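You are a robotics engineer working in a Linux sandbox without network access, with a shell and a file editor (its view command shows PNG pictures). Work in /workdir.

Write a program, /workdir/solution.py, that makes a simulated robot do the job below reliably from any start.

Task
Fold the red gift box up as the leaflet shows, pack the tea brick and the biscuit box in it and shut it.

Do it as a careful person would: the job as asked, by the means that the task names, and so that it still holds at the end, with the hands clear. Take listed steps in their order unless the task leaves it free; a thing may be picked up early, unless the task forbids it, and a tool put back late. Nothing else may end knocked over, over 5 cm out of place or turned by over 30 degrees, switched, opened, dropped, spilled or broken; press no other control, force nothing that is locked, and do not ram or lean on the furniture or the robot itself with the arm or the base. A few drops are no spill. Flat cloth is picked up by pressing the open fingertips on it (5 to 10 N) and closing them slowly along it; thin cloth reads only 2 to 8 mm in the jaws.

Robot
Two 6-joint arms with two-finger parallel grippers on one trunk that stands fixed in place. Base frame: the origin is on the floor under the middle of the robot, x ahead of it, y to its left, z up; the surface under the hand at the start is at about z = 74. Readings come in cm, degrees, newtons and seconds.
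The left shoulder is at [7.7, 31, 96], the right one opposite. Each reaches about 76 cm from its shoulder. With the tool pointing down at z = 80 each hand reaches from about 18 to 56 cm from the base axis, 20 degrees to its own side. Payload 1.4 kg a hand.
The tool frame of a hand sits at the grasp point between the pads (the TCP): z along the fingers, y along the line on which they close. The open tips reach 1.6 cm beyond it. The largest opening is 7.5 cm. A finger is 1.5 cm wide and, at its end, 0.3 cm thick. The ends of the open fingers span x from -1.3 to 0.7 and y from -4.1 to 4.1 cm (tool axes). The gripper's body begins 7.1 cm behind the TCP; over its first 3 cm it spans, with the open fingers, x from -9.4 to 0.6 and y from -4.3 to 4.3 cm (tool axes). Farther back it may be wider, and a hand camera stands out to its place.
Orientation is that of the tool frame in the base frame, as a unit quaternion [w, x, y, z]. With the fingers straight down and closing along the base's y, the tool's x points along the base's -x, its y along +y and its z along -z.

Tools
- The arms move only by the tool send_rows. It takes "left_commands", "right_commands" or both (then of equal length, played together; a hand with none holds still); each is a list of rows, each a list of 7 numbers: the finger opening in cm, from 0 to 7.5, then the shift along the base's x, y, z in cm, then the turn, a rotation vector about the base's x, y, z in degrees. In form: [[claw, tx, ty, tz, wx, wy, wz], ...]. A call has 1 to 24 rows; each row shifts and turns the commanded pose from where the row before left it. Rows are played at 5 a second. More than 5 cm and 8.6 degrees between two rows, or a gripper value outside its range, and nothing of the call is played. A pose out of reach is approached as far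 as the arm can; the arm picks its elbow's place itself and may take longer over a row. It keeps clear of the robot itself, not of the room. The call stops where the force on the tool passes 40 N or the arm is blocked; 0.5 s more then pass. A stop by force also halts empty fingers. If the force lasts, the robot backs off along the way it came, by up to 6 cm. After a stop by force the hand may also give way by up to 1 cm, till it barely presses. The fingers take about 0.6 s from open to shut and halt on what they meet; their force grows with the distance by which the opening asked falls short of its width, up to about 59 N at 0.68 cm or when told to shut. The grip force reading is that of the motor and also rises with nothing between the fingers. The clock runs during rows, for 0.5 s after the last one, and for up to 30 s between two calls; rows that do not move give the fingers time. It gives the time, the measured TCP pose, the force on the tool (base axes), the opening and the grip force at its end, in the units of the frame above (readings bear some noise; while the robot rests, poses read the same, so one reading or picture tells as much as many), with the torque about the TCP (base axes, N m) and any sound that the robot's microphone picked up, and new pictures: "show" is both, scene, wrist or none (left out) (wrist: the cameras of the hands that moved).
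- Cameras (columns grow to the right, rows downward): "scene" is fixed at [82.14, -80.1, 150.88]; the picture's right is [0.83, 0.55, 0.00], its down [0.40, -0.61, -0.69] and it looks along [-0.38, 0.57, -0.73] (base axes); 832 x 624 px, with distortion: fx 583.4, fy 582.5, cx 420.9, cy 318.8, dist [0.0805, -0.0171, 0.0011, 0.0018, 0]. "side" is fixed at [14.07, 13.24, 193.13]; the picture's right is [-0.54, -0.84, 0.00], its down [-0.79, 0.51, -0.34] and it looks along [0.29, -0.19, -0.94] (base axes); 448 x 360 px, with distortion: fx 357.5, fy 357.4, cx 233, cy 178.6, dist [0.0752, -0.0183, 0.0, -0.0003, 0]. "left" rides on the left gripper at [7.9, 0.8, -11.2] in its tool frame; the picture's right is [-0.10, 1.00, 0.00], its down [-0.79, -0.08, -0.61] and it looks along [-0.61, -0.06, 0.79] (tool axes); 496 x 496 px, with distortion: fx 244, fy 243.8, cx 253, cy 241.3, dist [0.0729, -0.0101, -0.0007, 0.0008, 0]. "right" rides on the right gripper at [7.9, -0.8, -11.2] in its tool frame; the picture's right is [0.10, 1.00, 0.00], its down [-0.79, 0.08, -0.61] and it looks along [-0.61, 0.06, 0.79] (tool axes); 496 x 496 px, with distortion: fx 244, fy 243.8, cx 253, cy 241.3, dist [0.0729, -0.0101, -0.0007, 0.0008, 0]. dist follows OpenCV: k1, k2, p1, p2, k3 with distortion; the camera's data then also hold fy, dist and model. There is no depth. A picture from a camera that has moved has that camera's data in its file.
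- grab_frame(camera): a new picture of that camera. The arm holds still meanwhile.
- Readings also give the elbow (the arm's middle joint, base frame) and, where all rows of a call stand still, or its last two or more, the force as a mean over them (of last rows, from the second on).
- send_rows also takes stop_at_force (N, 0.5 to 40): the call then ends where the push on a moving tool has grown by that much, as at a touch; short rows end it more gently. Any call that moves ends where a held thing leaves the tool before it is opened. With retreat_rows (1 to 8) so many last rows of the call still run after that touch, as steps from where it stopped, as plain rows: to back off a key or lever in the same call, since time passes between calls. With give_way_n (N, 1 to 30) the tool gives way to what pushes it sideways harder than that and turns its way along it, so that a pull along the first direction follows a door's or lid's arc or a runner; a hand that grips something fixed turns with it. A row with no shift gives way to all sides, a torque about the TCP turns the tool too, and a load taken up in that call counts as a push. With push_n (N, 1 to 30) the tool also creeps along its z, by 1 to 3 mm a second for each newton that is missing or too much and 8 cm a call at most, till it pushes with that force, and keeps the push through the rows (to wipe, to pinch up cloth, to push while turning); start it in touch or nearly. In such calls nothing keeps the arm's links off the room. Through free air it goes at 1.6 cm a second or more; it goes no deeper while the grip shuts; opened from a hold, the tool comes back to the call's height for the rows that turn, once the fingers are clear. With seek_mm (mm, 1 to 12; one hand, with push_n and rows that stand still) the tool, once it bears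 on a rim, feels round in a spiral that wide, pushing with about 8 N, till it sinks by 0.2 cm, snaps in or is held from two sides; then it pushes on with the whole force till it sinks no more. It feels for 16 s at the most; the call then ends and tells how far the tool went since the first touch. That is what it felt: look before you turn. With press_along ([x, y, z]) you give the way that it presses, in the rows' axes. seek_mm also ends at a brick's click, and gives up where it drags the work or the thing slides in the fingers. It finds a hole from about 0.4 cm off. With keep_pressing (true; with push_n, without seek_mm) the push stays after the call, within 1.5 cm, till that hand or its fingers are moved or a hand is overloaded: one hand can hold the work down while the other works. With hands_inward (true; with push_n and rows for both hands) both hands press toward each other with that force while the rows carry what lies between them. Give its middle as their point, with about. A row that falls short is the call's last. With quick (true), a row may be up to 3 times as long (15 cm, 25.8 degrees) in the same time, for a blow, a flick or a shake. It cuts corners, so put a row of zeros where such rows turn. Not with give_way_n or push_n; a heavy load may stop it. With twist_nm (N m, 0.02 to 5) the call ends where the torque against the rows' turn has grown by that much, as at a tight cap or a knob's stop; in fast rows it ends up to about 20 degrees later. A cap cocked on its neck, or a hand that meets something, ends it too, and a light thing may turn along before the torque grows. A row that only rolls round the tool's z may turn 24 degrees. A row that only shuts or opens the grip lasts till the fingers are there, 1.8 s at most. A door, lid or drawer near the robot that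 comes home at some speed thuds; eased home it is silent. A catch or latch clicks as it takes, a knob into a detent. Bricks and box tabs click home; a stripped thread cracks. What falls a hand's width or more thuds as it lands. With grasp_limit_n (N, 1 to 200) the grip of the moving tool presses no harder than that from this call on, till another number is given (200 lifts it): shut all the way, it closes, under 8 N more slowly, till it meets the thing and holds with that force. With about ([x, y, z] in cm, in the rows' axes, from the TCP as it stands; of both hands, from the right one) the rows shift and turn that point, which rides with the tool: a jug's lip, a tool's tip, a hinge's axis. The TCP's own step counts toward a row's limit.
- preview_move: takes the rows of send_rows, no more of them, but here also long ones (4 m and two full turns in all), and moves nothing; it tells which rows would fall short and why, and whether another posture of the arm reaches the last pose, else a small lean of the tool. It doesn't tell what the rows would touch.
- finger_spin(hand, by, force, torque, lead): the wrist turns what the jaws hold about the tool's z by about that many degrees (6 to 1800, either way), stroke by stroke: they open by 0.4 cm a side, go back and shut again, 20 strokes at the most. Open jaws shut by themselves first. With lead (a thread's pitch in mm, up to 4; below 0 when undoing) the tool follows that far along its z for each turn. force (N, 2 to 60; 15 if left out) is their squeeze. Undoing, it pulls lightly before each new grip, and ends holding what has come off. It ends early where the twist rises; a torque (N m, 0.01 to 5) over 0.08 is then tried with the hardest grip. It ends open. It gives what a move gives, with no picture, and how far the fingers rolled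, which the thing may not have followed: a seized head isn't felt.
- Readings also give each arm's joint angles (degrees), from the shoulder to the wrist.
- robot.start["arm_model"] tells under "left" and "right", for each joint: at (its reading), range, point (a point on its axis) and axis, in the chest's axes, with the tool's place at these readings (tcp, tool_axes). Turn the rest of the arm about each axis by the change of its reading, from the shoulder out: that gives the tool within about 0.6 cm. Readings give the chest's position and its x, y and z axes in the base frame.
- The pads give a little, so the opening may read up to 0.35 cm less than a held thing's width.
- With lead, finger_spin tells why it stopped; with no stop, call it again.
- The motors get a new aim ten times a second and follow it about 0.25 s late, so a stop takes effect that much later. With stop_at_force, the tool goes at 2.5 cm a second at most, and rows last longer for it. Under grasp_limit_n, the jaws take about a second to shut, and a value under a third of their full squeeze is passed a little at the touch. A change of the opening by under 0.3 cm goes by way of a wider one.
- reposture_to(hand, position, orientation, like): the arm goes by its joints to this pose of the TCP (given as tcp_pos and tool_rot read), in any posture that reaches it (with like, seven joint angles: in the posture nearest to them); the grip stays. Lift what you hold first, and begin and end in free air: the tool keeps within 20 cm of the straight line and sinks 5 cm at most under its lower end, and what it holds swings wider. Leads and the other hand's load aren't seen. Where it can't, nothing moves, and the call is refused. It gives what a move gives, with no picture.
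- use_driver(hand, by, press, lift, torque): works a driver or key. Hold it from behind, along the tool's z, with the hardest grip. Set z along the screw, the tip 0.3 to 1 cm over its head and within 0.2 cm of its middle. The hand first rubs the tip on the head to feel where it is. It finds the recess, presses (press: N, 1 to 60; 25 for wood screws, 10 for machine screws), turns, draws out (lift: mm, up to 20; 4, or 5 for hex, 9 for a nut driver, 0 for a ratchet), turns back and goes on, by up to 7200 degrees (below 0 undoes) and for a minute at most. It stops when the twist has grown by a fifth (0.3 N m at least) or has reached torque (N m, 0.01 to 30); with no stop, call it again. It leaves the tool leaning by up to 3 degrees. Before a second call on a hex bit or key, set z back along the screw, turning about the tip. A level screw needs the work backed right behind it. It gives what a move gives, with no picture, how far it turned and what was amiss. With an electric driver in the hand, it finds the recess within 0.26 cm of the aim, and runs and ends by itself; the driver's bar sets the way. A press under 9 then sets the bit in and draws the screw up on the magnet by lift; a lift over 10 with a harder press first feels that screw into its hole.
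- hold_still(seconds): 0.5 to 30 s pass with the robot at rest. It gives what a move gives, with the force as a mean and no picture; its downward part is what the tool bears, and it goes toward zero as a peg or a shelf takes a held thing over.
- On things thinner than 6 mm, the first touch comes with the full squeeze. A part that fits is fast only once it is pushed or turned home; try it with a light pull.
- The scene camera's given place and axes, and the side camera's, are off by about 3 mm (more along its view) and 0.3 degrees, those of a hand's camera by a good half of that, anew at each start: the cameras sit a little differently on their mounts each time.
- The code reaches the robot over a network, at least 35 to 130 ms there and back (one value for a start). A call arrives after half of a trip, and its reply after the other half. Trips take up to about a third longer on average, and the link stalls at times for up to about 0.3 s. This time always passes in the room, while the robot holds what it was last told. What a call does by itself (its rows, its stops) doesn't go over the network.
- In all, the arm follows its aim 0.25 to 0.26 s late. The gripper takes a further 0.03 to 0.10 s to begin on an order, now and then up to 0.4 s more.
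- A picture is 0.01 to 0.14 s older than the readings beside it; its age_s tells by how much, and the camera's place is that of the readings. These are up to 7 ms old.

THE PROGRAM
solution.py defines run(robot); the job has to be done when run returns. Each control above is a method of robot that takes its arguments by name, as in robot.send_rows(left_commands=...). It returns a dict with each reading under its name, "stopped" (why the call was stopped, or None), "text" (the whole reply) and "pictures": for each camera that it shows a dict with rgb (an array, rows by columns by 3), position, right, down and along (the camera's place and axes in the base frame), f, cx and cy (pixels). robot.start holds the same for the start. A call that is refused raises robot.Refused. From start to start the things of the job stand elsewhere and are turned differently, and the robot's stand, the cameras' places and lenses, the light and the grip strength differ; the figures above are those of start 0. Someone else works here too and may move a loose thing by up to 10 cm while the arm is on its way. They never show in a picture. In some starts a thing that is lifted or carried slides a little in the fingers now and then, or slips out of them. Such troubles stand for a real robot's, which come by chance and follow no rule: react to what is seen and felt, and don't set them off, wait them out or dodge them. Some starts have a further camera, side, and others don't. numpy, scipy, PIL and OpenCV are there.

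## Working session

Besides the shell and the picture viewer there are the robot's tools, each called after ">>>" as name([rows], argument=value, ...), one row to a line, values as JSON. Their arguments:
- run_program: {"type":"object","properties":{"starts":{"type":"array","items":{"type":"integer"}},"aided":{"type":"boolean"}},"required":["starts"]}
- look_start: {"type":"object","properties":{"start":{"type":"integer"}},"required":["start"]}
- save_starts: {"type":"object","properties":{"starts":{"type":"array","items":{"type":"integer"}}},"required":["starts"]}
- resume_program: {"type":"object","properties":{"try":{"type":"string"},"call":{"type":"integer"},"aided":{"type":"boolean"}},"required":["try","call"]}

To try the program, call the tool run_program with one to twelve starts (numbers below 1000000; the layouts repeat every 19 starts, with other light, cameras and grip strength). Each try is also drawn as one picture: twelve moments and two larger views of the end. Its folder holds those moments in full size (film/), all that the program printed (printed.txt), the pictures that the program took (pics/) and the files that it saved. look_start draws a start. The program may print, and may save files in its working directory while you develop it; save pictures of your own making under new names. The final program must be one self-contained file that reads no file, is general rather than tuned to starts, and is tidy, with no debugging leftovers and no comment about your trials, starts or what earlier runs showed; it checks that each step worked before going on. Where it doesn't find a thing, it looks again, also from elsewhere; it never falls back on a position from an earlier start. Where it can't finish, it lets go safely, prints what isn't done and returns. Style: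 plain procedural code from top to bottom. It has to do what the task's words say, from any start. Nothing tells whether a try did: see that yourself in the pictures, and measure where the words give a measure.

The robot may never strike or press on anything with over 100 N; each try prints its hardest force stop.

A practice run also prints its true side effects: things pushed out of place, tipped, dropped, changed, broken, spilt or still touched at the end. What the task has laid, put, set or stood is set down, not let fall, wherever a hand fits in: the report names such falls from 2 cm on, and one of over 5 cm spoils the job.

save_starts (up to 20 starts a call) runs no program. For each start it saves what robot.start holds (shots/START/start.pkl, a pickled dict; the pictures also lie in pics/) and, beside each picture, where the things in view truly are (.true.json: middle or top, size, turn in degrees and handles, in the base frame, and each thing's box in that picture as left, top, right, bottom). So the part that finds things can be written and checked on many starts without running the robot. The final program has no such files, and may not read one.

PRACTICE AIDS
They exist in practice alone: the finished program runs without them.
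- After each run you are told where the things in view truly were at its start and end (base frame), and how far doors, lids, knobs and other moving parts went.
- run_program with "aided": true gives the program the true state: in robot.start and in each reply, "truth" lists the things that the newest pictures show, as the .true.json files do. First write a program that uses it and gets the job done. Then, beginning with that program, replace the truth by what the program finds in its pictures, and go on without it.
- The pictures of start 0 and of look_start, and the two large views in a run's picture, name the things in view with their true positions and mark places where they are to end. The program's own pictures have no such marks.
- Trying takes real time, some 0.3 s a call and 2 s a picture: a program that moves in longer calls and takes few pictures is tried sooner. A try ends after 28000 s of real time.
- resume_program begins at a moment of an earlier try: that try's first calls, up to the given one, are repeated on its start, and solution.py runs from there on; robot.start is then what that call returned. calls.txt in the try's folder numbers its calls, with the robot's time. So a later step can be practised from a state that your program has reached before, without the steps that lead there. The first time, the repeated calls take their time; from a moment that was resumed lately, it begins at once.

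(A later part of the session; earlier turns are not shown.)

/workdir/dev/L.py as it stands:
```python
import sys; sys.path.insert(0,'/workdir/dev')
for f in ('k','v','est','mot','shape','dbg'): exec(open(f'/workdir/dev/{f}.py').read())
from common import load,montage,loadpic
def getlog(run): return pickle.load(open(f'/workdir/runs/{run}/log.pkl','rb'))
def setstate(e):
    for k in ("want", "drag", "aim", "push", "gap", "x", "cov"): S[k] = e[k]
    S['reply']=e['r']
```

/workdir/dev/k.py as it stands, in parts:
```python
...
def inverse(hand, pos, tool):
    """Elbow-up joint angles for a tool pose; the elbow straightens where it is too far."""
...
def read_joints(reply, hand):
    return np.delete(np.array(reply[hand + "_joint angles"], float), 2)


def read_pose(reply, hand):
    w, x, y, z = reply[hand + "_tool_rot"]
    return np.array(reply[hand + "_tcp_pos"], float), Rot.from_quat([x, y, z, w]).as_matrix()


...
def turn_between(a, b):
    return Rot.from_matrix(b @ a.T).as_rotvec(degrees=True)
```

>>> run_program(starts=[11], aided=true)

```text
start 11: the program ran to its end; ended at 39 s after 12 calls; force stops 0; side effects: gift box lid is still touched; picture: runs/020_start11/film.png
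truly, at the start (base frame, cm): red gift box middle [37.1, 5.5, 74.1], turned -77.0 degrees; tea brick middle [39.8, 43.6, 75.0], turned 19.0 degrees; red gift box inside top [37.5, 5.6, 74.3], turned -77.0 degrees; biscuit box middle [48.0, -23.2, 74.9], turned -136.0 degrees; red gift box left inner wall middle [32.4, 25.1, 74.1], turned to 0.0 degrees (shut 90.0, open 0.0); red gift box left wall top middle [33.2, 21.7, 74.1], turned to 0.0 degrees (shut 90.0, open 0.0); red gift box right inner wall middle [41.7, -14.2, 74.1], turned to 0.0 degrees (shut 90.0, open 0.0); red gift box left outer wall middle [34.1, 18.2, 74.1], turned to -0.0 degrees (shut 90.0, open 0.0); red gift box left front ear middle [25.5, 15.2, 74.1], turned to -0.0 degrees (shut 90.0, open 0.0); red gift box right wall top middle [40.9, -10.8, 74.1], turned to 0.0 degrees (shut 90.0, open 0.0); red gift box right front ear middle [31.1, -8.4, 74.1], turned to -0.0 degrees (shut 90.0, open 0.0); red gift box left back ear middle [43.1, 19.4, 74.1], turned to 0.0 degrees (shut 90.0, open 0.0)
truly, at the end (base frame, cm): red gift box middle [37.1, 5.5, 74.2], turned -77.0 degrees; tea brick middle [39.8, 43.6, 75.0], turned 19.0 degrees; red gift box inside top [37.5, 5.6, 74.3], turned -77.0 degrees; biscuit box middle [48.0, -23.2, 74.9], turned -136.0 degrees; red gift box left lid wing middle [52.2, 20.6, 74.2], turned to 0.0 degrees (shut 90.0, open 0.0); red gift box lid middle [54.7, 9.8, 74.1], turned to -0.0 degrees (shut 90.0, open 0.0); red gift box right lid wing middle [57.4, -1.0, 74.2], turned to 0.4 degrees (shut 90.0, open 0.0); red gift box back wall middle [46.0, 7.7, 74.2], turned to -0.0 degrees (shut 90.0, open 0.0); red gift box right back ear middle [48.7, -4.1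, 74.2], turned to 0.1 degrees (shut 90.0, open 0.0); red gift box left back ear middle [43.0, 19.4, 74.2], turned to 0.0 degrees (shut 90.0, open 0.0); red gift box tuck flap middle [63.1, 11.8, 74.2], turned to 0.1 degrees (shut 90.0, open 0.0); red gift box right outer wall middle [40.1, -7.2, 74.2], turned to 0.0 degrees (shut 90.0, open 0.0); red gift box left outer wall middle [34.0, 18.3, 74.2], turned to 0.0 degrees (shut 90.0, open 0.0); red gift box right wall top middle [41.0, -10.7, 74.2], turned to -0.0 degrees (shut 90.0, open 0.0); red gift box left wall top middle [33.2, 21.8, 74.2], turned to -0.0 degrees (shut 90.0, open 0.0); red gift box left inner wall middle [32.4, 25.2, 74.2], turned to -0.0 degrees (shut 90.0, open 0.0)
truly, parts that move: red gift box left inner wall turns from 90 (shut) to 0 (open) degrees: 0 at the start, 0 to 0 on the way, -0 at the end; red gift box left wall top turns from 90 (shut) to 0 (open) degrees: 0 at the start, 0 to 0 on the way, -0 at the end; red gift box right inner wall turns from 90 (shut) to 0 (open) degrees: 0 at the start, 0 to 0 on the way, 0 at the end; red gift box left outer wall turns from 90 (shut) to 0 (open) degrees: -0 at the start, -0 to -0 on the way, 0 at the end; red gift box left front ear turns from 90 (shut) to 0 (open) degrees: -0 at the start, -0 to -0 on the way, -0 at the end; red gift box right wall top turns from 90 (shut) to 0 (open) degrees: 0 at the start, 0 to 0 on the way, -0 at the end; red gift box right front ear turns from 90 (shut) to 0 (open) degrees: -0 at the start, -0 to -0 on the way, -0 at the end; red gift box left back ear turns from 90 (shut) to 0 (open) degrees: 0 at the start, 0 to 0 on the way, 0 at the end
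left 0.72 [37.03  5.36 13.23]; left 0.73 [37.02  5.38 13.23]; left 0.63 [37.01  5.38 13.23]; left 0.88 [37.01  5.38 13.24]; right 0.74 [36.95  5.44 13.22]; right 0.75 [36.97  5.39 13.26]; right 0.56 [36.96  5.4  13.26]; right 0.80 [36.94  5.42 13.23]; 
 [ 0.06 -0.23  0.07  1.5  -0.64 -1.16  0.55  0.17 -0.09 -0.01 -0.06 -0.01  0.11  0.06 -0.02 -0.11 -0.14 -0.01] 
 [-0.23  0.03  0.2   2.16 -1.3  -0.83  0.68 -0.18 -0.26 -0.13 -0.27 -0.05  0.08 -0.03  0.02 -0.02 -0.3   0.01]
TROUBLE stopped in row 11 (right hand): the arm was blocked (hand on something outside); the commanded pose is now the measured one
```

```bash
cd /workdir; python3 - <<'E'
exec(open('/workdir/dev/L.py').read())
for run,idx,h in (('020_start11',-1,'right'),('019_start18',12,'left'),('018_start18',12,'left'),('018_start18',15,'right')):
    e=getlog(run)[idx]; r=e['r']; p,t=read_pose(r,h)
    print(run,h,'cmd-meas',e['aim'][h][0]-p,turn_between(t,e['aim'][h][1]),'dq',inverse(h,*e['aim'][h])-read_joints(r,h),'F',r[h+'_ft_force'],e['push'][h], read_joints(r,h))
print(getlog('020_start11')[-1]['r']['text'][:600])
E
```

```text
020_start11 right cmd-meas [-13.01  -6.41 -15.44] [-19.43  23.28   2.41] dq [ 2.84 13.55  4.64 12.28  4.24 -1.46] F [-4.0, -3.1, 2.2] [ -1.14   4.87 -26.  ] [30.  63.9 64.6 13.7 67.6  7.6]
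019_start18 left cmd-meas [-6.52  4.65 -8.32] [12.26 10.86 -2.76] dq [ 0.98  8.98  4.56  2.83  5.11 -1.97] F [3.5, 1.9, 24.9] [ -4.     0.11 -22.  ] [29.7 61.  67.7 42.3 63.5 -1.3]
018_start18 left cmd-meas [-2.28  2.41 -4.31] [ 6.46  2.53 -1.43] dq [ 0.85  5.84  2.38 -2.11  3.73 -1.19] F [1.9, 3.7, 22.6] [ -0.11  -4.   -22.  ] [ 35.2  36.9 113.3  19.7  70.4  15.2]
018_start18 right cmd-meas [1.87 4.15 1.83] [ 9.92 -3.6   0.16] dq [ 1.31 -1.55 -1.5  -5.06 -6.84  2.51] F [-1.0, -6.8, -1.8] [ 0.27  9.95 -1.07] [ 26.3  26.  126.1  21.   85.4  27.4]
time_s: 38.9
left_tcp_pos: [53.25, 23.07, 76.07]
left_tool_rot: [0.109, -0.172, 0.978, -0.053]
left_ft_force: [-0.3, 0.6, 1.5]
left_torque: [0.0, 0.08, -0.04]
left_finger_gap: 3.21
left_grip_force: 0.1
left_joint angles: [5.2, 53.9, 0.0, 76.4, 36.0, 87.5, 25.6]
left_elbow: [29.29, 27.95, 111.42]
right_tcp_pos: [53.63, 5.46, 76.57]
right_tool_rot: [0.242, -0.242, 0.898, 0.276]
right_ft_force: [-4.0, -3.1, 2.2]
right_torque: [0.02, 0.0, 0.08]
right_finger_gap: 0.0
right_grip_force: 44.4
right_joint angles: [30.0, 63.9, 0.0, 64.6, 13.7, 67.6, 7.6]
right_elbow: [28.24, -17.15, 107.47]
left joints 
```

```bash
cd /workdir; ls; wc -l dev/*.py
```

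```text
__pycache__
build.sh
dev
pics
runs
shots
solution.py
start0
    7 dev/L.py
   20 dev/a1.py
   42 dev/a2.py
   11 dev/a3.py
   39 dev/common.py
   58 dev/dbg.py
   59 dev/dry.py
   18 dev/e1.py
   19 dev/e2.py
   18 dev/e3.py
   33 dev/e4.py
   21 dev/e5.py
   22 dev/e_cal.py
  192 dev/est.py
   93 dev/k.py
   24 dev/kin0.py
   29 dev/m0.py
  121 dev/mot.py
   33 dev/shape.py
   31 dev/t1.py
   26 dev/t2.py
   18 dev/t3.py
   12 dev/t4.py
  170 dev/v.py
 1116 total
```

```bash
cd /workdir; cat dev/k.py dev/v.py
```

```text
import numpy as np
import cv2
from scipy.spatial.transform import Rotation as Rot

HANDS = ("left", "right")
SIDE = {"left": 1.0, "right": -1.0}
TABLE_Z = 74.0

# ---------------------------------------------------------------- arm kinematics
JOINT_LO = np.array([-148.0, -88.0, 2.0, -88.0, 2.0, -118.0])
JOINT_HI = np.array([173.0, 118.0, 175.0, 88.0, 178.0, 118.0])
UPPER, FORE_X, FORE_Z, WRIST = 26.4, 24.5, 6.0, 7.4
TCP_FROM_WRIST = np.array([4.4, 0.0, 16.63])
DOWN = np.diag([-1.0, 1.0, -1.0])


def rot_x(a):
    c, s = np.cos(np.radians(a)), np.sin(np.radians(a))
    return np.array([[1, 0, 0], [0, c, -s], [0, s, c]])


def rot_y(a):
    c, s = np.cos(np.radians(a)), np.sin(np.radians(a))
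    return np.array([[c, 0, s], [0, 1, 0], [-s, 0, c]])


def rot_z(a):
    c, s = np.cos(np.radians(a)), np.sin(np.radians(a))
    return np.array([[c, -s, 0], [s, c, 0], [0, 0, 1]])


def arm_chain(hand, q):
    """Points on the six joint axes, the axes, and the tool's place and axes."""
    s = SIDE[hand]
    base = np.array([6.0, 30.0 * s, 96.0])
    r1 = rot_z(-s * q[0])
    shoulder = base + r1[:, 0] * 2.0
    r2 = r1 @ rot_y(q[1])
    elbow = shoulder + r2[:, 2] * UPPER
    r3 = r2 @ rot_y(q[2] - 90)
    pitch = elbow + r3 @ [FORE_X, 0, FORE_Z]
    r4 = r3 @ rot_y(q[3] - 90)
    wrist = pitch - r4[:, 2] * WRIST
    r5 = r4 @ rot_x(s * (q[4] - 90))
    tool = r5 @ rot_z(s * q[5]) @ DOWN
    points = np.array([base, shoulder, elbow, pitch, wrist, wrist])
    axes = np.array([[0, 0, -s], r1[:, 1], r1[:, 1], r1[:, 1], s * r4[:, 0], s * r5[:, 2]])
    return points, axes, wrist + tool @ TCP_FROM_WRIST, tool


def forward(hand, q):
    return arm_chain(hand, q)[2:]


def inverse(hand, pos, tool):
    """Elbow-up joint angles for a tool pose; the elbow straightens where it is too far."""
    s = SIDE[hand]
    w = pos - tool @ TCP_FROM_WRIST - [6.0, 30.0 * s, 96.0]
    swing = np.degrees(np.arctan2(w[1], w[0]))
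    m = rot_z(-swing) @ tool @ DOWN
    lean = np.degrees(np.arctan2(m[0, 2], m[2, 2]))
    yaw = -np.degrees(np.arcsin(np.clip(m[1, 2], -1, 1)))
    roll = np.degrees(np.arctan2(m[1, 0], m[1, 1]))
    x = np.hypot(w[0], w[1]) - 2.0 + WRIST * np.sin(np.radians(lean))
    z = w[2] + WRIST * np.cos(np.radians(lean))
    fore, d = np.hypot(FORE_X, FORE_Z), np.hypot(x, z)
    bend = np.degrees(np.arccos(np.clip((d * d - UPPER ** 2 - fore ** 2) / (2 * UPPER * fore), -1, 1)))
    lift = np.degrees(np.arctan2(x, z) - np.arctan2(fore * np.sin(np.radians(bend)), UPPER + fore * np.cos(np.radians(bend))))
    elbow = bend + np.degrees(np.arctan2(FORE_Z, FORE_X))
    return np.array([-s * swing, lift, elbow, lean + 180 - lift - elbow, 90 + s * yaw, s * roll])


def joint_room(q):
    """Degrees left to the nearest joint limit, a stretched elbow counting as one."""
    return min(np.min(q - JOINT_LO), np.min(JOINT_HI - q), q[2] - 18.0)


def read_joints(reply, hand):
    return np.delete(np.array(reply[hand + "_joint angles"], float), 2)


def read_pose(reply, hand):
    w, x, y, z = reply[hand + "_tool_rot"]
    return np.array(reply[hand + "_tcp_pos"], float), Rot.from_quat([x, y, z, w]).as_matrix()


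def tool_axes(yaw, pitch=0.0, roll=0.0):
    """Fingers down, turned by yaw; pitch leans the tips toward the yaw direction, roll to its left."""
    return rot_z(yaw) @ rot_y(-pitch) @ rot_x(roll) @ DOWN


def turn_between(a, b):
    return Rot.from_matrix(b @ a.T).as_rotvec(degrees=True)

# ---------------------------------------------------------------- the blank
# Box frame: origin under the middle of the floor, x toward the lid, y to the left.
CARD = 0.3


def mirrored(half):
    return half + [(x, -y) for x, y in reversed(half)]


def blank_panels():
    """name: (parent, point on the crease, its axis, outline when flat)"""
    notch = [(-12.38, -1.12), (-11.59, -0.79), (-11.26, 0.0), (-11.59, 0.79), (-12.38, 1.12)]
    panels = {
        "floor": (None, None, None, mirrored([(-5.9, 9.83), (5.9, 9.83)])),
        "front": ("floor", (-5.9, 0), (0, 1), mirrored([(-12.38, 9.5), (-5.9, 9.5)]) + notch),
        "back": ("floor", (5.9, 0), (0, -1), mirrored([(5.9, 9.5), (12.41, 9.5)])),
        "lid": ("back", (12.41, 0), (0, -1), mirrored([(12.41, 8.7), (23.85, 8.7)])),
        "tuck": ("lid", (23.85, 0), (0, -1),
                 mirrored([(23.85, 8.25), (27.8, 8.25), (28.8, 7.98), (29.53, 7.25), (29.8, 6.25)])),
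    }
    ear = [(6.25, 9.5), (6.25, 14.55), (6.65, 14.97), (10.7, 14.97), (12.1, 12.15), (12.1, 9.5)]
    wing = [(12.55, 8.7), (13.0, 9.97), (13.8, 11.27), (15.5, 12.92), (17.75, 14.3), (21.3, 14.3), (23.3, 8.7)]
    for hand, s in SIDE.items():
        for name, parent, y, outline in (
                ("front ear", "front", 9.5, [(-x, y) for x, y in ear]),
                ("back ear", "back", 9.5, ear),
                ("outer", "floor", 9.83, [(-6.04, 9.83), (-6.04, 16.35), (6.04, 16.35), (6.04, 9.83)]),
                ("top", hand + " outer", 16.32, [(-5.6, 16.32), (-5.6, 17.01), (5.6, 17.01), (5.6, 16.32)]),
                ("inner", hand + " top", 17.01, [(-5.6, 17.01), (-5.35, 23.35), (5.35, 23.35), (5.6, 17.01)]),
                ("wing", "lid", 8.7, wing)):
            panels[hand + " " + name] = (parent, (0, s * y), (s, 0), [(x, s * y) for x, y in outline])
    return panels


PANELS = blank_panels()
NAMES = list(PANELS)


def panel_frames(place, angles):
    """For each panel the turn and shift that take its flat points to the base frame."""
    frames = {"floor": (rot_z(place[2]), np.array([place[0], place[1], TABLE_Z + CARD / 2]))}
    for name, (parent, pivot, axis, _) in PANELS.items():
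        if parent:
            a = angles.get(name, 0.0)
            turn = rot_x(a * axis[0]) if axis[0] else rot_y(a * axis[1])
            p = np.array([pivot[0], pivot[1], 0.0])
            r, t = frames[parent]
            frames[name] = (r @ turn, t + r @ (p - turn @ p))
    return frames


def outline_samples(step=0.5):
    """Points along every panel's rim on both faces: panel, point, direction, outward direction."""
    rows = []
    for i, name in enumerate(NAMES):
        poly = np.array(PANELS[name][3], float)
        ahead = np.roll(poly, -1, 0)
        sense = np.sign(np.sum(poly[:, 0] * ahead[:, 1] - poly[:, 1] * ahead[:, 0]))
        for a, b in zip(poly, ahead):
            length = np.linalg.norm(b - a)
            d = (b - a) / length
            n = max(1, int(round(length / step)))
            for k in range(n):
                for z in (-CARD / 2, CARD / 2):
                    rows.append([i, *(a + d * length * (k + 0.5) / n), z, *d, 0, sense * d[1], -sense * d[0], 0])
    rows = np.array(rows)
    return rows[:, 0].astype(int), rows[:, 1:4], rows[:, 4:7], rows[:, 7:10]


RIM_PANEL, RIM_POINT, RIM_ALONG, RIM_OUT = outline_samples()


def carried(frames, panel, points, shift=True):
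    r = np.array([frames[n][0] for n in NAMES])[panel]
    out = np.einsum("nij,nj->ni", r, points)
    return out + np.array([frames[n][1] for n in NAMES])[panel] if shift else out


# ---------------------------------------------------------------- pictures
def make_view(pic):
    """A picture without lens distortion, with its colour measures and its camera."""
    k = np.array([[pic["f"], 0, pic["cx"]], [0, pic.get("fy", pic["f"]), pic["cy"]], [0, 0, 1.0]])
    rgb = cv2.undistort(np.ascontiguousarray(pic["rgb"]), k, np.array(pic.get("dist", np.zeros(5)), float))
    c = cv2.GaussianBlur(rgb.astype(np.float32), (0, 0), 0.7) + 2.0
    r, g, b = c[..., 0], c[..., 1], c[..., 2]
    red, warm, light = (r - g) / (r + g), (g - b) / (g + b), c.max(2)
    card = (red > 0.35) & (light > 45)
    seen = card.sum() > 300
    return {"k": k, "rgb": rgb, "red": red, "warm": warm, "light": light,
            "level": np.median(red[card]) - 0.16 if seen else 0.29,
            "warm level": np.median(warm[card]) + 0.035 if seen else 0.135, "dark level": 45.0,
            "pos": np.array(pic["position"], float),
            "axes": Rot.from_matrix(np.array([pic["right"], pic["down"], pic["along"]], float).T).as_matrix()}


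def to_pixels(k, pos, axes, points):
    c = (points - pos) @ axes
    z = np.maximum(c[..., 2], 1e-3)
    return np.stack([k[0, 0] * c[..., 0] / z + k[0, 2], k[1, 1] * c[..., 1] / z + k[1, 2]], -1), c[..., 2]


def sample(image, uv):
    uv = uv.astype(np.float32)
    if uv.ndim == 2:
        return sample(image, uv[:, None])[:, 0]
    return cv2.remap(image, uv[..., 0], uv[..., 1], cv2.INTER_LINEAR, borderMode=cv2.BORDER_CONSTANT)


def clip_near(points, pos, axes, near=1.5):
    depth = (points - pos) @ axes[:, 2] - near
    if depth.min() > 0:
        return points
    out = []
    for i in range(len(points)):
        if (depth[i - 1] > 0) != (depth[i] > 0):
            out.append(points[i - 1] + (points[i] - points[i - 1]) * depth[i - 1] / (depth[i - 1] - depth[i]))
        if depth[i] > 0:
            out.append(points[i])
    return np.array(out)


def box_mask(view, pos, axes, frames):
    mask = np.zeros(view["red"].shape, np.uint8)
    for name in NAMES:
        r, t = frames[name]
        flat = np.array(PANELS[name][3], float) @ r[:, :2].T + t
        for z in (-CARD / 2, 0.0, CARD / 2):
            poly = clip_near(flat + z * r[:, 2], pos, axes)
            if len(poly) > 2:
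                uv = to_pixels(view["k"], pos, axes, poly)[0]
                cv2.fillPoly(mask, [np.round(uv * 8).astype(np.int32)], 255, cv2.LINE_8, 3)
    return mask


def silhouette(view, pos, axes, frames):
    """The rim points that lie on the box's outline in a view, their pixels and outward normals."""
    world = carried(frames, RIM_PANEL, RIM_POINT)
    uv, depth = to_pixels(view["k"], pos, axes, world)
    d = to_pixels(view["k"], pos, axes, world + 0.1 * carried(frames, RIM_PANEL, RIM_ALONG, False))[0] - uv
    normal = np.stack([d[:, 1], -d[:, 0]], 1) / (np.linalg.norm(d, axis=1, keepdims=True) + 1e-9)
    inward = to_pixels(view["k"], pos, axes, world - 0.5 * carried(frames, RIM_PANEL, RIM_OUT, False))[0] - uv
    normal *= np.where(np.sum(normal * inward, 1) > 0, -1.0, 1.0)[:, None]
    twin = np.arange(len(uv)) ^ 1
    h, w = view["red"].shape
    keep = (depth > 3) & (np.sum((uv - uv[twin]) * normal, 1) > 0)
    keep &= (uv[:, 0] > 4) & (uv[:, 0] < w - 5) & (uv[:, 1] > 4) & (uv[:, 1] < h - 5)
    index = np.nonzero(keep)[0]
    if len(index):
        mask = box_mask(view, pos, axes, frames)
        free = (sample(mask, uv[index] + 2.2 * normal[index]) < 64) & (sample(mask, uv[index] + 5 * normal[index]) < 64)
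        index = index[free]
    return index, uv[index], normal[index]


def find_edges(view, uv, normal, reach):
    """How far along each normal red card gives way to table; nan where it does not."""
    t = np.arange(-reach - 3, reach + 4, dtype=np.float32)
    line = uv[:, None] + normal[:, None] * t[None, :, None]
    red, warm, light = (sample(view[key], line) for key in ("red", "warm", "light"))
    inside, outside = red[:, :-7], red[:, 7:]
    level = view["level"]
    ok = (red[:, 3:-4] >= level) & (red[:, 4:-3] < level) & (inside > level + 0.03) & (outside < level - 0.03)
    ok &= (warm[:, 7:] > view["warm level"]) & (light[:, 7:] > view["dark level"])
    a, b = red[:, 3:-4], red[:, 4:-3]
    where = t[3:-4] + (a - level) / np.maximum(a - b, 1e-6)
    cost = np.where(ok, np.abs(where), np.inf)
    best = np.argmin(cost, 1)
    rows = np.arange(len(uv))
    return np.where(np.isfinite(cost[rows, best]), where[rows, best], np.nan)
```

```bash
cd /workdir; cat dev/est.py dev/mot.py
```

```text
# ---------------------------------------------------------------- what is known, and how well
# One state vector holds the errors of both arms (joint offsets, mount of the arm, mount of its
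# camera), those of the fixed cameras, the box's place and the angle of every crease.
ARM_AT = {"left": 0, "right": 18}
CAMERA_AT = {"scene": 36, "side": 42}
PLACE_AT = 48
ANGLE_AT = {name: 50 + i for i, name in enumerate(NAMES) if i}
STATE_SIZE = 50 + len(NAMES)
RAD = np.pi / 180
S = {}


def descends(name, root):
    return name == root or (PANELS[name][0] is not None and descends(PANELS[name][0], root))


RIDES_ON = np.array([[descends(name, root) for root in NAMES[1:]] for name in NAMES], float)


def begin(robot):
    arm = [0.7, 0.7, 0.7, 2.8, 2.8, 2.8, 1.2, 0.9, 0.5, 0.3, 0.4, 0.3, 0.17, 0.12, 0.17, 0.2, 0.25, 0.15]
    fixed = [0.4, 0.4, 0.4, 0.3, 0.3, 0.3]
    S.clear()
    S.update(robot=robot, reply=robot.start, x=np.zeros(STATE_SIZE),
             cov=np.diag(np.array(arm * 2 + fixed * 2 + [2.0, 2.0, 3.0] + [0.05] * (len(NAMES) - 1)) ** 2),
             aim={h: read_pose(robot.start, h) for h in HANDS},
             want={h: read_joints(robot.start, h) for h in HANDS},
             drag={h: np.zeros(6) for h in HANDS},
             push={h: np.zeros(3) for h in HANDS},
             gap={h: 7.5 for h in HANDS})


def place():
    return S["x"][PLACE_AT:PLACE_AT + 3]


def angles(x=None):
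    x = S["x"] if x is None else x
    return {name: x[i] for name, i in ANGLE_AT.items()}


def expect(index, value, spread):
    """Forget what was known of one figure of the state and put a guess in its place."""
    S["x"][index] = value
    S["cov"][index, :] = S["cov"][:, index] = 0.0
    S["cov"][index, index] = spread ** 2


def loosen_place(cm, degrees):
    for i, spread in enumerate((cm, cm, degrees)):
        S["cov"][PLACE_AT + i, PLACE_AT + i] += spread ** 2


def turned(rotvec):
    return Rot.from_rotvec(np.asarray(rotvec) * RAD).as_matrix()


def joint_slack(hand, q, x):
    """True joint angles less the read ones: offsets, and sag and play under the arm's weight."""
    points, axes, _, tool = arm_chain(hand, q)
    masses = ((1, (points[1] + points[2]) / 2, 1.3), (2, (points[2] + points[3]) / 2, 1.0),
              (3, (points[3] + points[4]) / 2, 0.45), (5, points[4] + tool @ [0.6, 0, 4.8], 1.1))
    load = np.zeros(6)
    for last, centre, kg in masses:
        arm = centre - points[:last + 1]
        load[:last + 1] += (arm[:, 0] * axes[:last + 1, 1] - arm[:, 1] * axes[:last + 1, 0]) * kg * 0.0981
    slack = np.array([0, 0.05, 0, 0.3, 0.3, 0.3]) * load + np.array([0, 0, 0, 0.13, 0.13, 0.13]) * np.tanh(load / 0.1)
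    slack[0] = -0.15 * S["drag"][hand][0]
    return x[ARM_AT[hand]:ARM_AT[hand] + 6] + slack


def arm_mount(hand, x):
    i = ARM_AT[hand]
    r = turned(x[i + 9:i + 12] + [0, -0.7, 0])
    foot = np.array([6.0, 30.0 * SIDE[hand], 96.0])
    return r, foot - r @ foot + x[i + 6:i + 9]


def true_chain(hand, q, x):
    points, axes, pos, tool = arm_chain(hand, q + joint_slack(hand, q, x))
    r, t = arm_mount(hand, x)
    return points @ r.T + t, axes @ r.T, r @ pos + t, r @ tool


def joints_for(hand, pos, tool):
    """The joint readings at which the tool truly has this pose."""
    r, t = arm_mount(hand, S["x"])
    q = inverse(hand, r.T @ (pos - t), r.T @ tool)
    return q - joint_slack(hand, q, S["x"])


def hand_pose(hand):
    """Where the tool truly is now."""
    return true_chain(hand, inverse(hand, *read_pose(S["reply"], hand)), S["x"])[2:]


def screws(points, axes):
    """Twists (per degree) of turns about axes through points, one to a column."""
    return np.vstack([np.cross(points, axes).T, np.asarray(axes).T]) * RAD


def shifts(axes):
    return np.vstack([np.asarray(axes).T, np.zeros((3, len(axes)))])


def view_pose(view, x, wobble):
    """A camera's true place and axes, and how they move with the state and with its own wobble."""
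    name = view["name"]
    moves = np.zeros((6, STATE_SIZE))
    if name in HANDS:
        i = ARM_AT[name]
        points, axes, tcp, tool = true_chain(name, view["q"], x)
        pos = tcp + tool @ (view["mount pos"] + x[i + 12:i + 15])
        frame = tool @ turned(x[i + 15:i + 18]) @ view["mount axes"]
        moves[:, i:i + 18] = np.hstack([screws(points, axes), shifts(np.eye(3)), screws([points[0]] * 3, np.eye(3)),
                                        shifts(tool.T), screws([pos] * 3, tool.T)])
    else:
        i = CAMERA_AT[name]
        pos, frame = view["pos"] + x[i:i + 3], turned(x[i + 3:i + 6]) @ view["axes"]
        moves[:, i:i + 6] = np.hstack([shifts(np.eye(3)), screws([pos] * 3, np.eye(3))])
    own = np.hstack([shifts(np.eye(3)), screws([pos] * 3, np.eye(3))])
    return pos + wobble[:3], turned(wobble[3:]) @ frame, moves, own


def views_of(reply):
    views = []
    for name, pic in reply["pictures"].items():
        view = make_view(pic)
        view["name"] = name
        view["wobble"] = np.array([0.06] * 3 + [0.13] * 3) if name in HANDS else np.full(6, 0.01)
        if name in HANDS:
            pos, tool = read_pose(reply, name)
            view.update({"q": inverse(name, pos, tool), "mount pos": tool.T @ (view["pos"] - pos),
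                         "mount axes": tool.T @ view["axes"]})
        views.append(view)
    return views


def edge_terms(view, x, wobble, cov, least, most):
    """Offsets between the box's outline and the picture's edges, and their derivatives."""
    pos, axes, moves, own = view_pose(view, x, wobble)
    frames = panel_frames(x[PLACE_AT:PLACE_AT + 3], angles(x))
    index, uv, normal = silhouette(view, pos, axes, frames)
    if len(index) < 4:
        return None
    panel = RIM_PANEL[index]
    world = carried(frames, panel, RIM_POINT[index])
    c = (world - pos) @ axes
    g = np.stack([normal[:, 0], normal[:, 1], -np.sum(normal * c[:, :2], 1) / c[:, 2]], 1)
    g = (g * view["k"][0, 0] / c[:, 2:]) @ axes.T
    wrench = np.hstack([g, np.cross(world, g)])
    jac = -wrench @ moves
    jac[:, PLACE_AT:PLACE_AT + 3] = wrench @ np.hstack([shifts(np.eye(3)[:2]), screws([frames["floor"][1]], [[0, 0, 1]])])
    pivots = [frames[n][0] @ [*PANELS[n][1], 0] + frames[n][1] for n in NAMES[1:]]
    creases = [frames[n][0] @ [*PANELS[n][2], 0] for n in NAMES[1:]]
    jac[:, PLACE_AT + 3:] = (wrench @ screws(pivots, creases)) * RIDES_ON[panel]
    doubt = np.sqrt(np.sum((jac @ cov) * jac, 1))
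    reach = np.clip(3 * doubt + 2, least, most)
    offset = find_edges(view, uv, normal, int(np.ceil(reach.max())))
    ok = np.abs(np.nan_to_num(offset, nan=1e3)) <= reach
    return offset[ok], jac[ok], -wrench[ok] @ own, reach[ok], panel[ok], len(index)


def fit_views(views, steps=(60, 45, 30, 20, 12, 8, 5, 3, 3)):
    """Bring the state into line with the outline of the box in these views. Returns the share of it found."""
    n = STATE_SIZE
    size = n + 6 * len(views)
    prior = np.zeros((size, size))
    prior[:n, :n] = np.linalg.inv(S["cov"])
    prior[n:, n:] = np.diag(np.concatenate([v["wobble"] for v in views]) ** -2.0)
    start = np.r_[S["x"], np.zeros(size - n)]
    x = start.copy()
    for most in steps:
        info, pull, found, sought = prior.copy(), prior @ (start - x), 0, 0
        for k, view in enumerate(views):
            own = slice(n + 6 * k, n + 6 * k + 6)
            terms = edge_terms(view, x[:n], x[own], S["cov"], 3, most)
            if terms:
                offset, jac, jac_own, reach, panel, count = terms
                full = np.zeros((len(offset), size))
                full[:, :n], full[:, own] = jac, jac_own
                scale = np.maximum(reach / 4, 0.7)
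                weight = 0.15 / (scale ** 2 + offset ** 2)
                info += full.T @ (full * weight[:, None])
                pull += full.T @ (weight * offset)
                found, sought = found + np.sum(np.abs(offset) < 1.5), sought + count
        x += np.linalg.solve(info, pull)
    S["x"], S["cov"] = x[:n], np.linalg.inv(info)[:n, :n]
    for k, view in enumerate(views):
        view["true pos"], view["true axes"] = view_pose(view, S["x"], x[n + 6 * k:n + 6 * k + 6])[:2]
    return found / max(sought, 1)

# ---------------------------------------------------------------- moving
STICK = np.array([0.24, 0.8, 0.6, 0.45, 0.5, 0.42])  # degrees by which friction holds each joint back
STIFF = np.array([70.0, 70.0, 80.0, 14.0, 14.0, 8.0])  # N m per radian of each joint's servo
TIP = np.array([0.0, 0.0, 1.75])  # end of the shut fingers in the tool frame
NO_FORCE = np.zeros(3)


class Trouble(Exception):
    pass


def to_base(point):
    """A point of the box frame (z from the table up) in the base frame."""
    return rot_z(place()[2]) @ np.asarray(point, float) + [place()[0], place()[1], TABLE_Z]


def to_box(point):
    return rot_z(place()[2]).T @ (point - [place()[0], place()[1], TABLE_Z])


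def way(point, lean, gap=0.0, finger=0, force=NO_FORCE, at=(0, 0, 0)):
    """A waypoint in the box frame: the fingertips (or that of one finger) on a point, pushing with a force."""
    turn = rot_z(place()[2])
    tool = turn @ (lean if np.ndim(lean) == 2 else tool_axes(*lean))
    return to_base(point) - tool @ (TIP + [0, finger * gap / 2, 0] + at), tool, gap, turn @ np.asarray(force, float)


def aimed(hand):
    return (*true_chain(hand, S["want"][hand], S["x"])[2:], S["gap"][hand], S["push"][hand])


def reachable(hand, pose, room=2.0):
    return joint_room(joints_for(hand, *pose[:2])) >= room


def lead_for(hand, q, force):
    """Degrees by which the joints must be led for the fingertips to push with this force."""
    points, axes, pos, tool = arm_chain(hand, q)
    return np.degrees(np.sum(axes * np.cross(pos + tool @ TIP - points, force), 1) / 100 / STIFF)


def play(tracks, show="none", **options):
    """Run lists of (joints, opening, force), one to a row, leading each joint by its friction and its load."""
    for hand, track in tracks.items():
        tight = min((row[0] for row in track), key=joint_room)
        if joint_room(tight) < 0.8:
            raise Trouble("a pose lies out of the %s arm's reach %s" % (hand, np.round(tight)))
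    steps = {}
    for hand, track in tracks.items():
        steps[hand] = []
        for q, gap, force in track:
            S["drag"][hand] = np.clip(S["drag"][hand] + (q - S["want"][hand]) / 0.1, -1, 1)
            pos, tool = forward(hand, q + STICK * S["drag"][hand] + lead_for(hand, q, force))
            old_pos, old_tool = S["aim"][hand]
            steps[hand].append(np.r_[gap, pos - old_pos, turn_between(old_tool, tool)])
            S["aim"][hand], S["want"][hand], S["gap"][hand], S["push"][hand] = (pos, tool), q, gap, force
    rows = {hand: [] for hand in tracks}
    for row in zip(*steps.values()):
        parts = int(max(max(np.linalg.norm(r[1:4]) / 4.8, np.linalg.norm(r[4:]) / 8.4) for r in row)) + 1
        for hand, r in zip(steps, row):
            rows[hand] += [[float(v) for v in (r[0], *(r[1:] / parts))]] * parts
    count = len(next(iter(rows.values())))
    for first in range(0, count, 24):
        reply = S["robot"].send_rows(show=show if first + 24 >= count else "none", **options,
                                     **{hand + "_commands": rows[hand][first:first + 24] for hand in rows})
        S["reply"] = reply
        note(reply, tracks)
        short = [key for key in reply if "out of reach" in key]
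        if reply["stopped"] or short:
            for hand in tracks:
                S["aim"][hand], S["want"][hand] = read_pose(reply, hand), read_joints(reply, hand)
                S["drag"][hand], S["push"][hand] = np.zeros(6), NO_FORCE
            raise Trouble(reply["stopped"] or reply[short[0]])
    return reply


def move(speed=12.0, rest=0, show="none", **paths):
    """Take the hands through lists of waypoints, in straight lines and in step with each other."""
    paths = {hand: [aimed(hand)] + (path if isinstance(path, list) else [path]) for hand, path in paths.items()}
    tracks = {hand: [] for hand in paths}
    for k in range(1, max(len(path) for path in paths.values())):
        legs = {hand: (path[min(k - 1, len(path) - 1)], path[min(k, len(path) - 1)]) for hand, path in paths.items()}
        count = max(max(np.linalg.norm(b[0] - a[0]) * 5 / speed, np.linalg.norm(turn_between(a[1], b[1])) / min(6.0, speed),
                        abs(b[2] - a[2]) / 2.0, np.linalg.norm(b[3] - a[3]) / 6.0) for a, b in legs.values())
        count = max(1, int(np.ceil(count - 1e-6)))
        for hand, (a, b) in legs.items():
            turn = turn_between(a[1], b[1])
            for f in np.arange(1, count + 1) / count:
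                tool = turned(turn * f) @ a[1]
                tip = (a[0] + a[1] @ TIP) * (1 - f) + (b[0] + b[1] @ TIP) * f
                tracks[hand].append((joints_for(hand, tip - tool @ TIP, tool), a[2] + (b[2] - a[2]) * f, a[3] + (b[3] - a[3]) * f))
    for hand, track in tracks.items():
        track += [track[-1] if track else (S["want"][hand], S["gap"][hand], S["push"][hand])] * rest
    return play(tracks, show)


def swing(rest=0, show="none", **targets):
    """Take the hands to waypoints through free air, turning the joints evenly."""
    goal = {hand: joints_for(hand, *target[:2]) for hand, target in targets.items()}
    count = 1
    while True:
        tracks = {hand: [S["want"][hand] + (q - S["want"][hand]) * i / count for i in range(count + 1)]
                  for hand, q in goal.items()}
        poses = [[forward(hand, q) for q in track] for hand, track in tracks.items()]
        if all(np.linalg.norm(b[0] - a[0]) < 3.2 and np.linalg.norm(turn_between(a[1], b[1])) < 6.0
               for row in poses for a, b in zip(row, row[1:])):
            break
        count += 1
    return play({hand: [(q, targets[hand][2], NO_FORCE) for q in track[1:] + [track[-1]] * rest]
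                 for hand, track in tracks.items()}, show)


def tip_now(hand, finger=0, at=(0, 0, 0)):
    pos, tool = hand_pose(hand)
    return to_box(pos + tool @ (TIP + [0, finger * S["gap"][hand] / 2, 0] + at))


def tip_aimed(hand, finger=0, at=(0, 0, 0)):
    pos, tool = aimed(hand)[:2]
    return to_box(pos + tool @ (TIP + [0, finger * S["gap"][hand] / 2, 0] + at))
```

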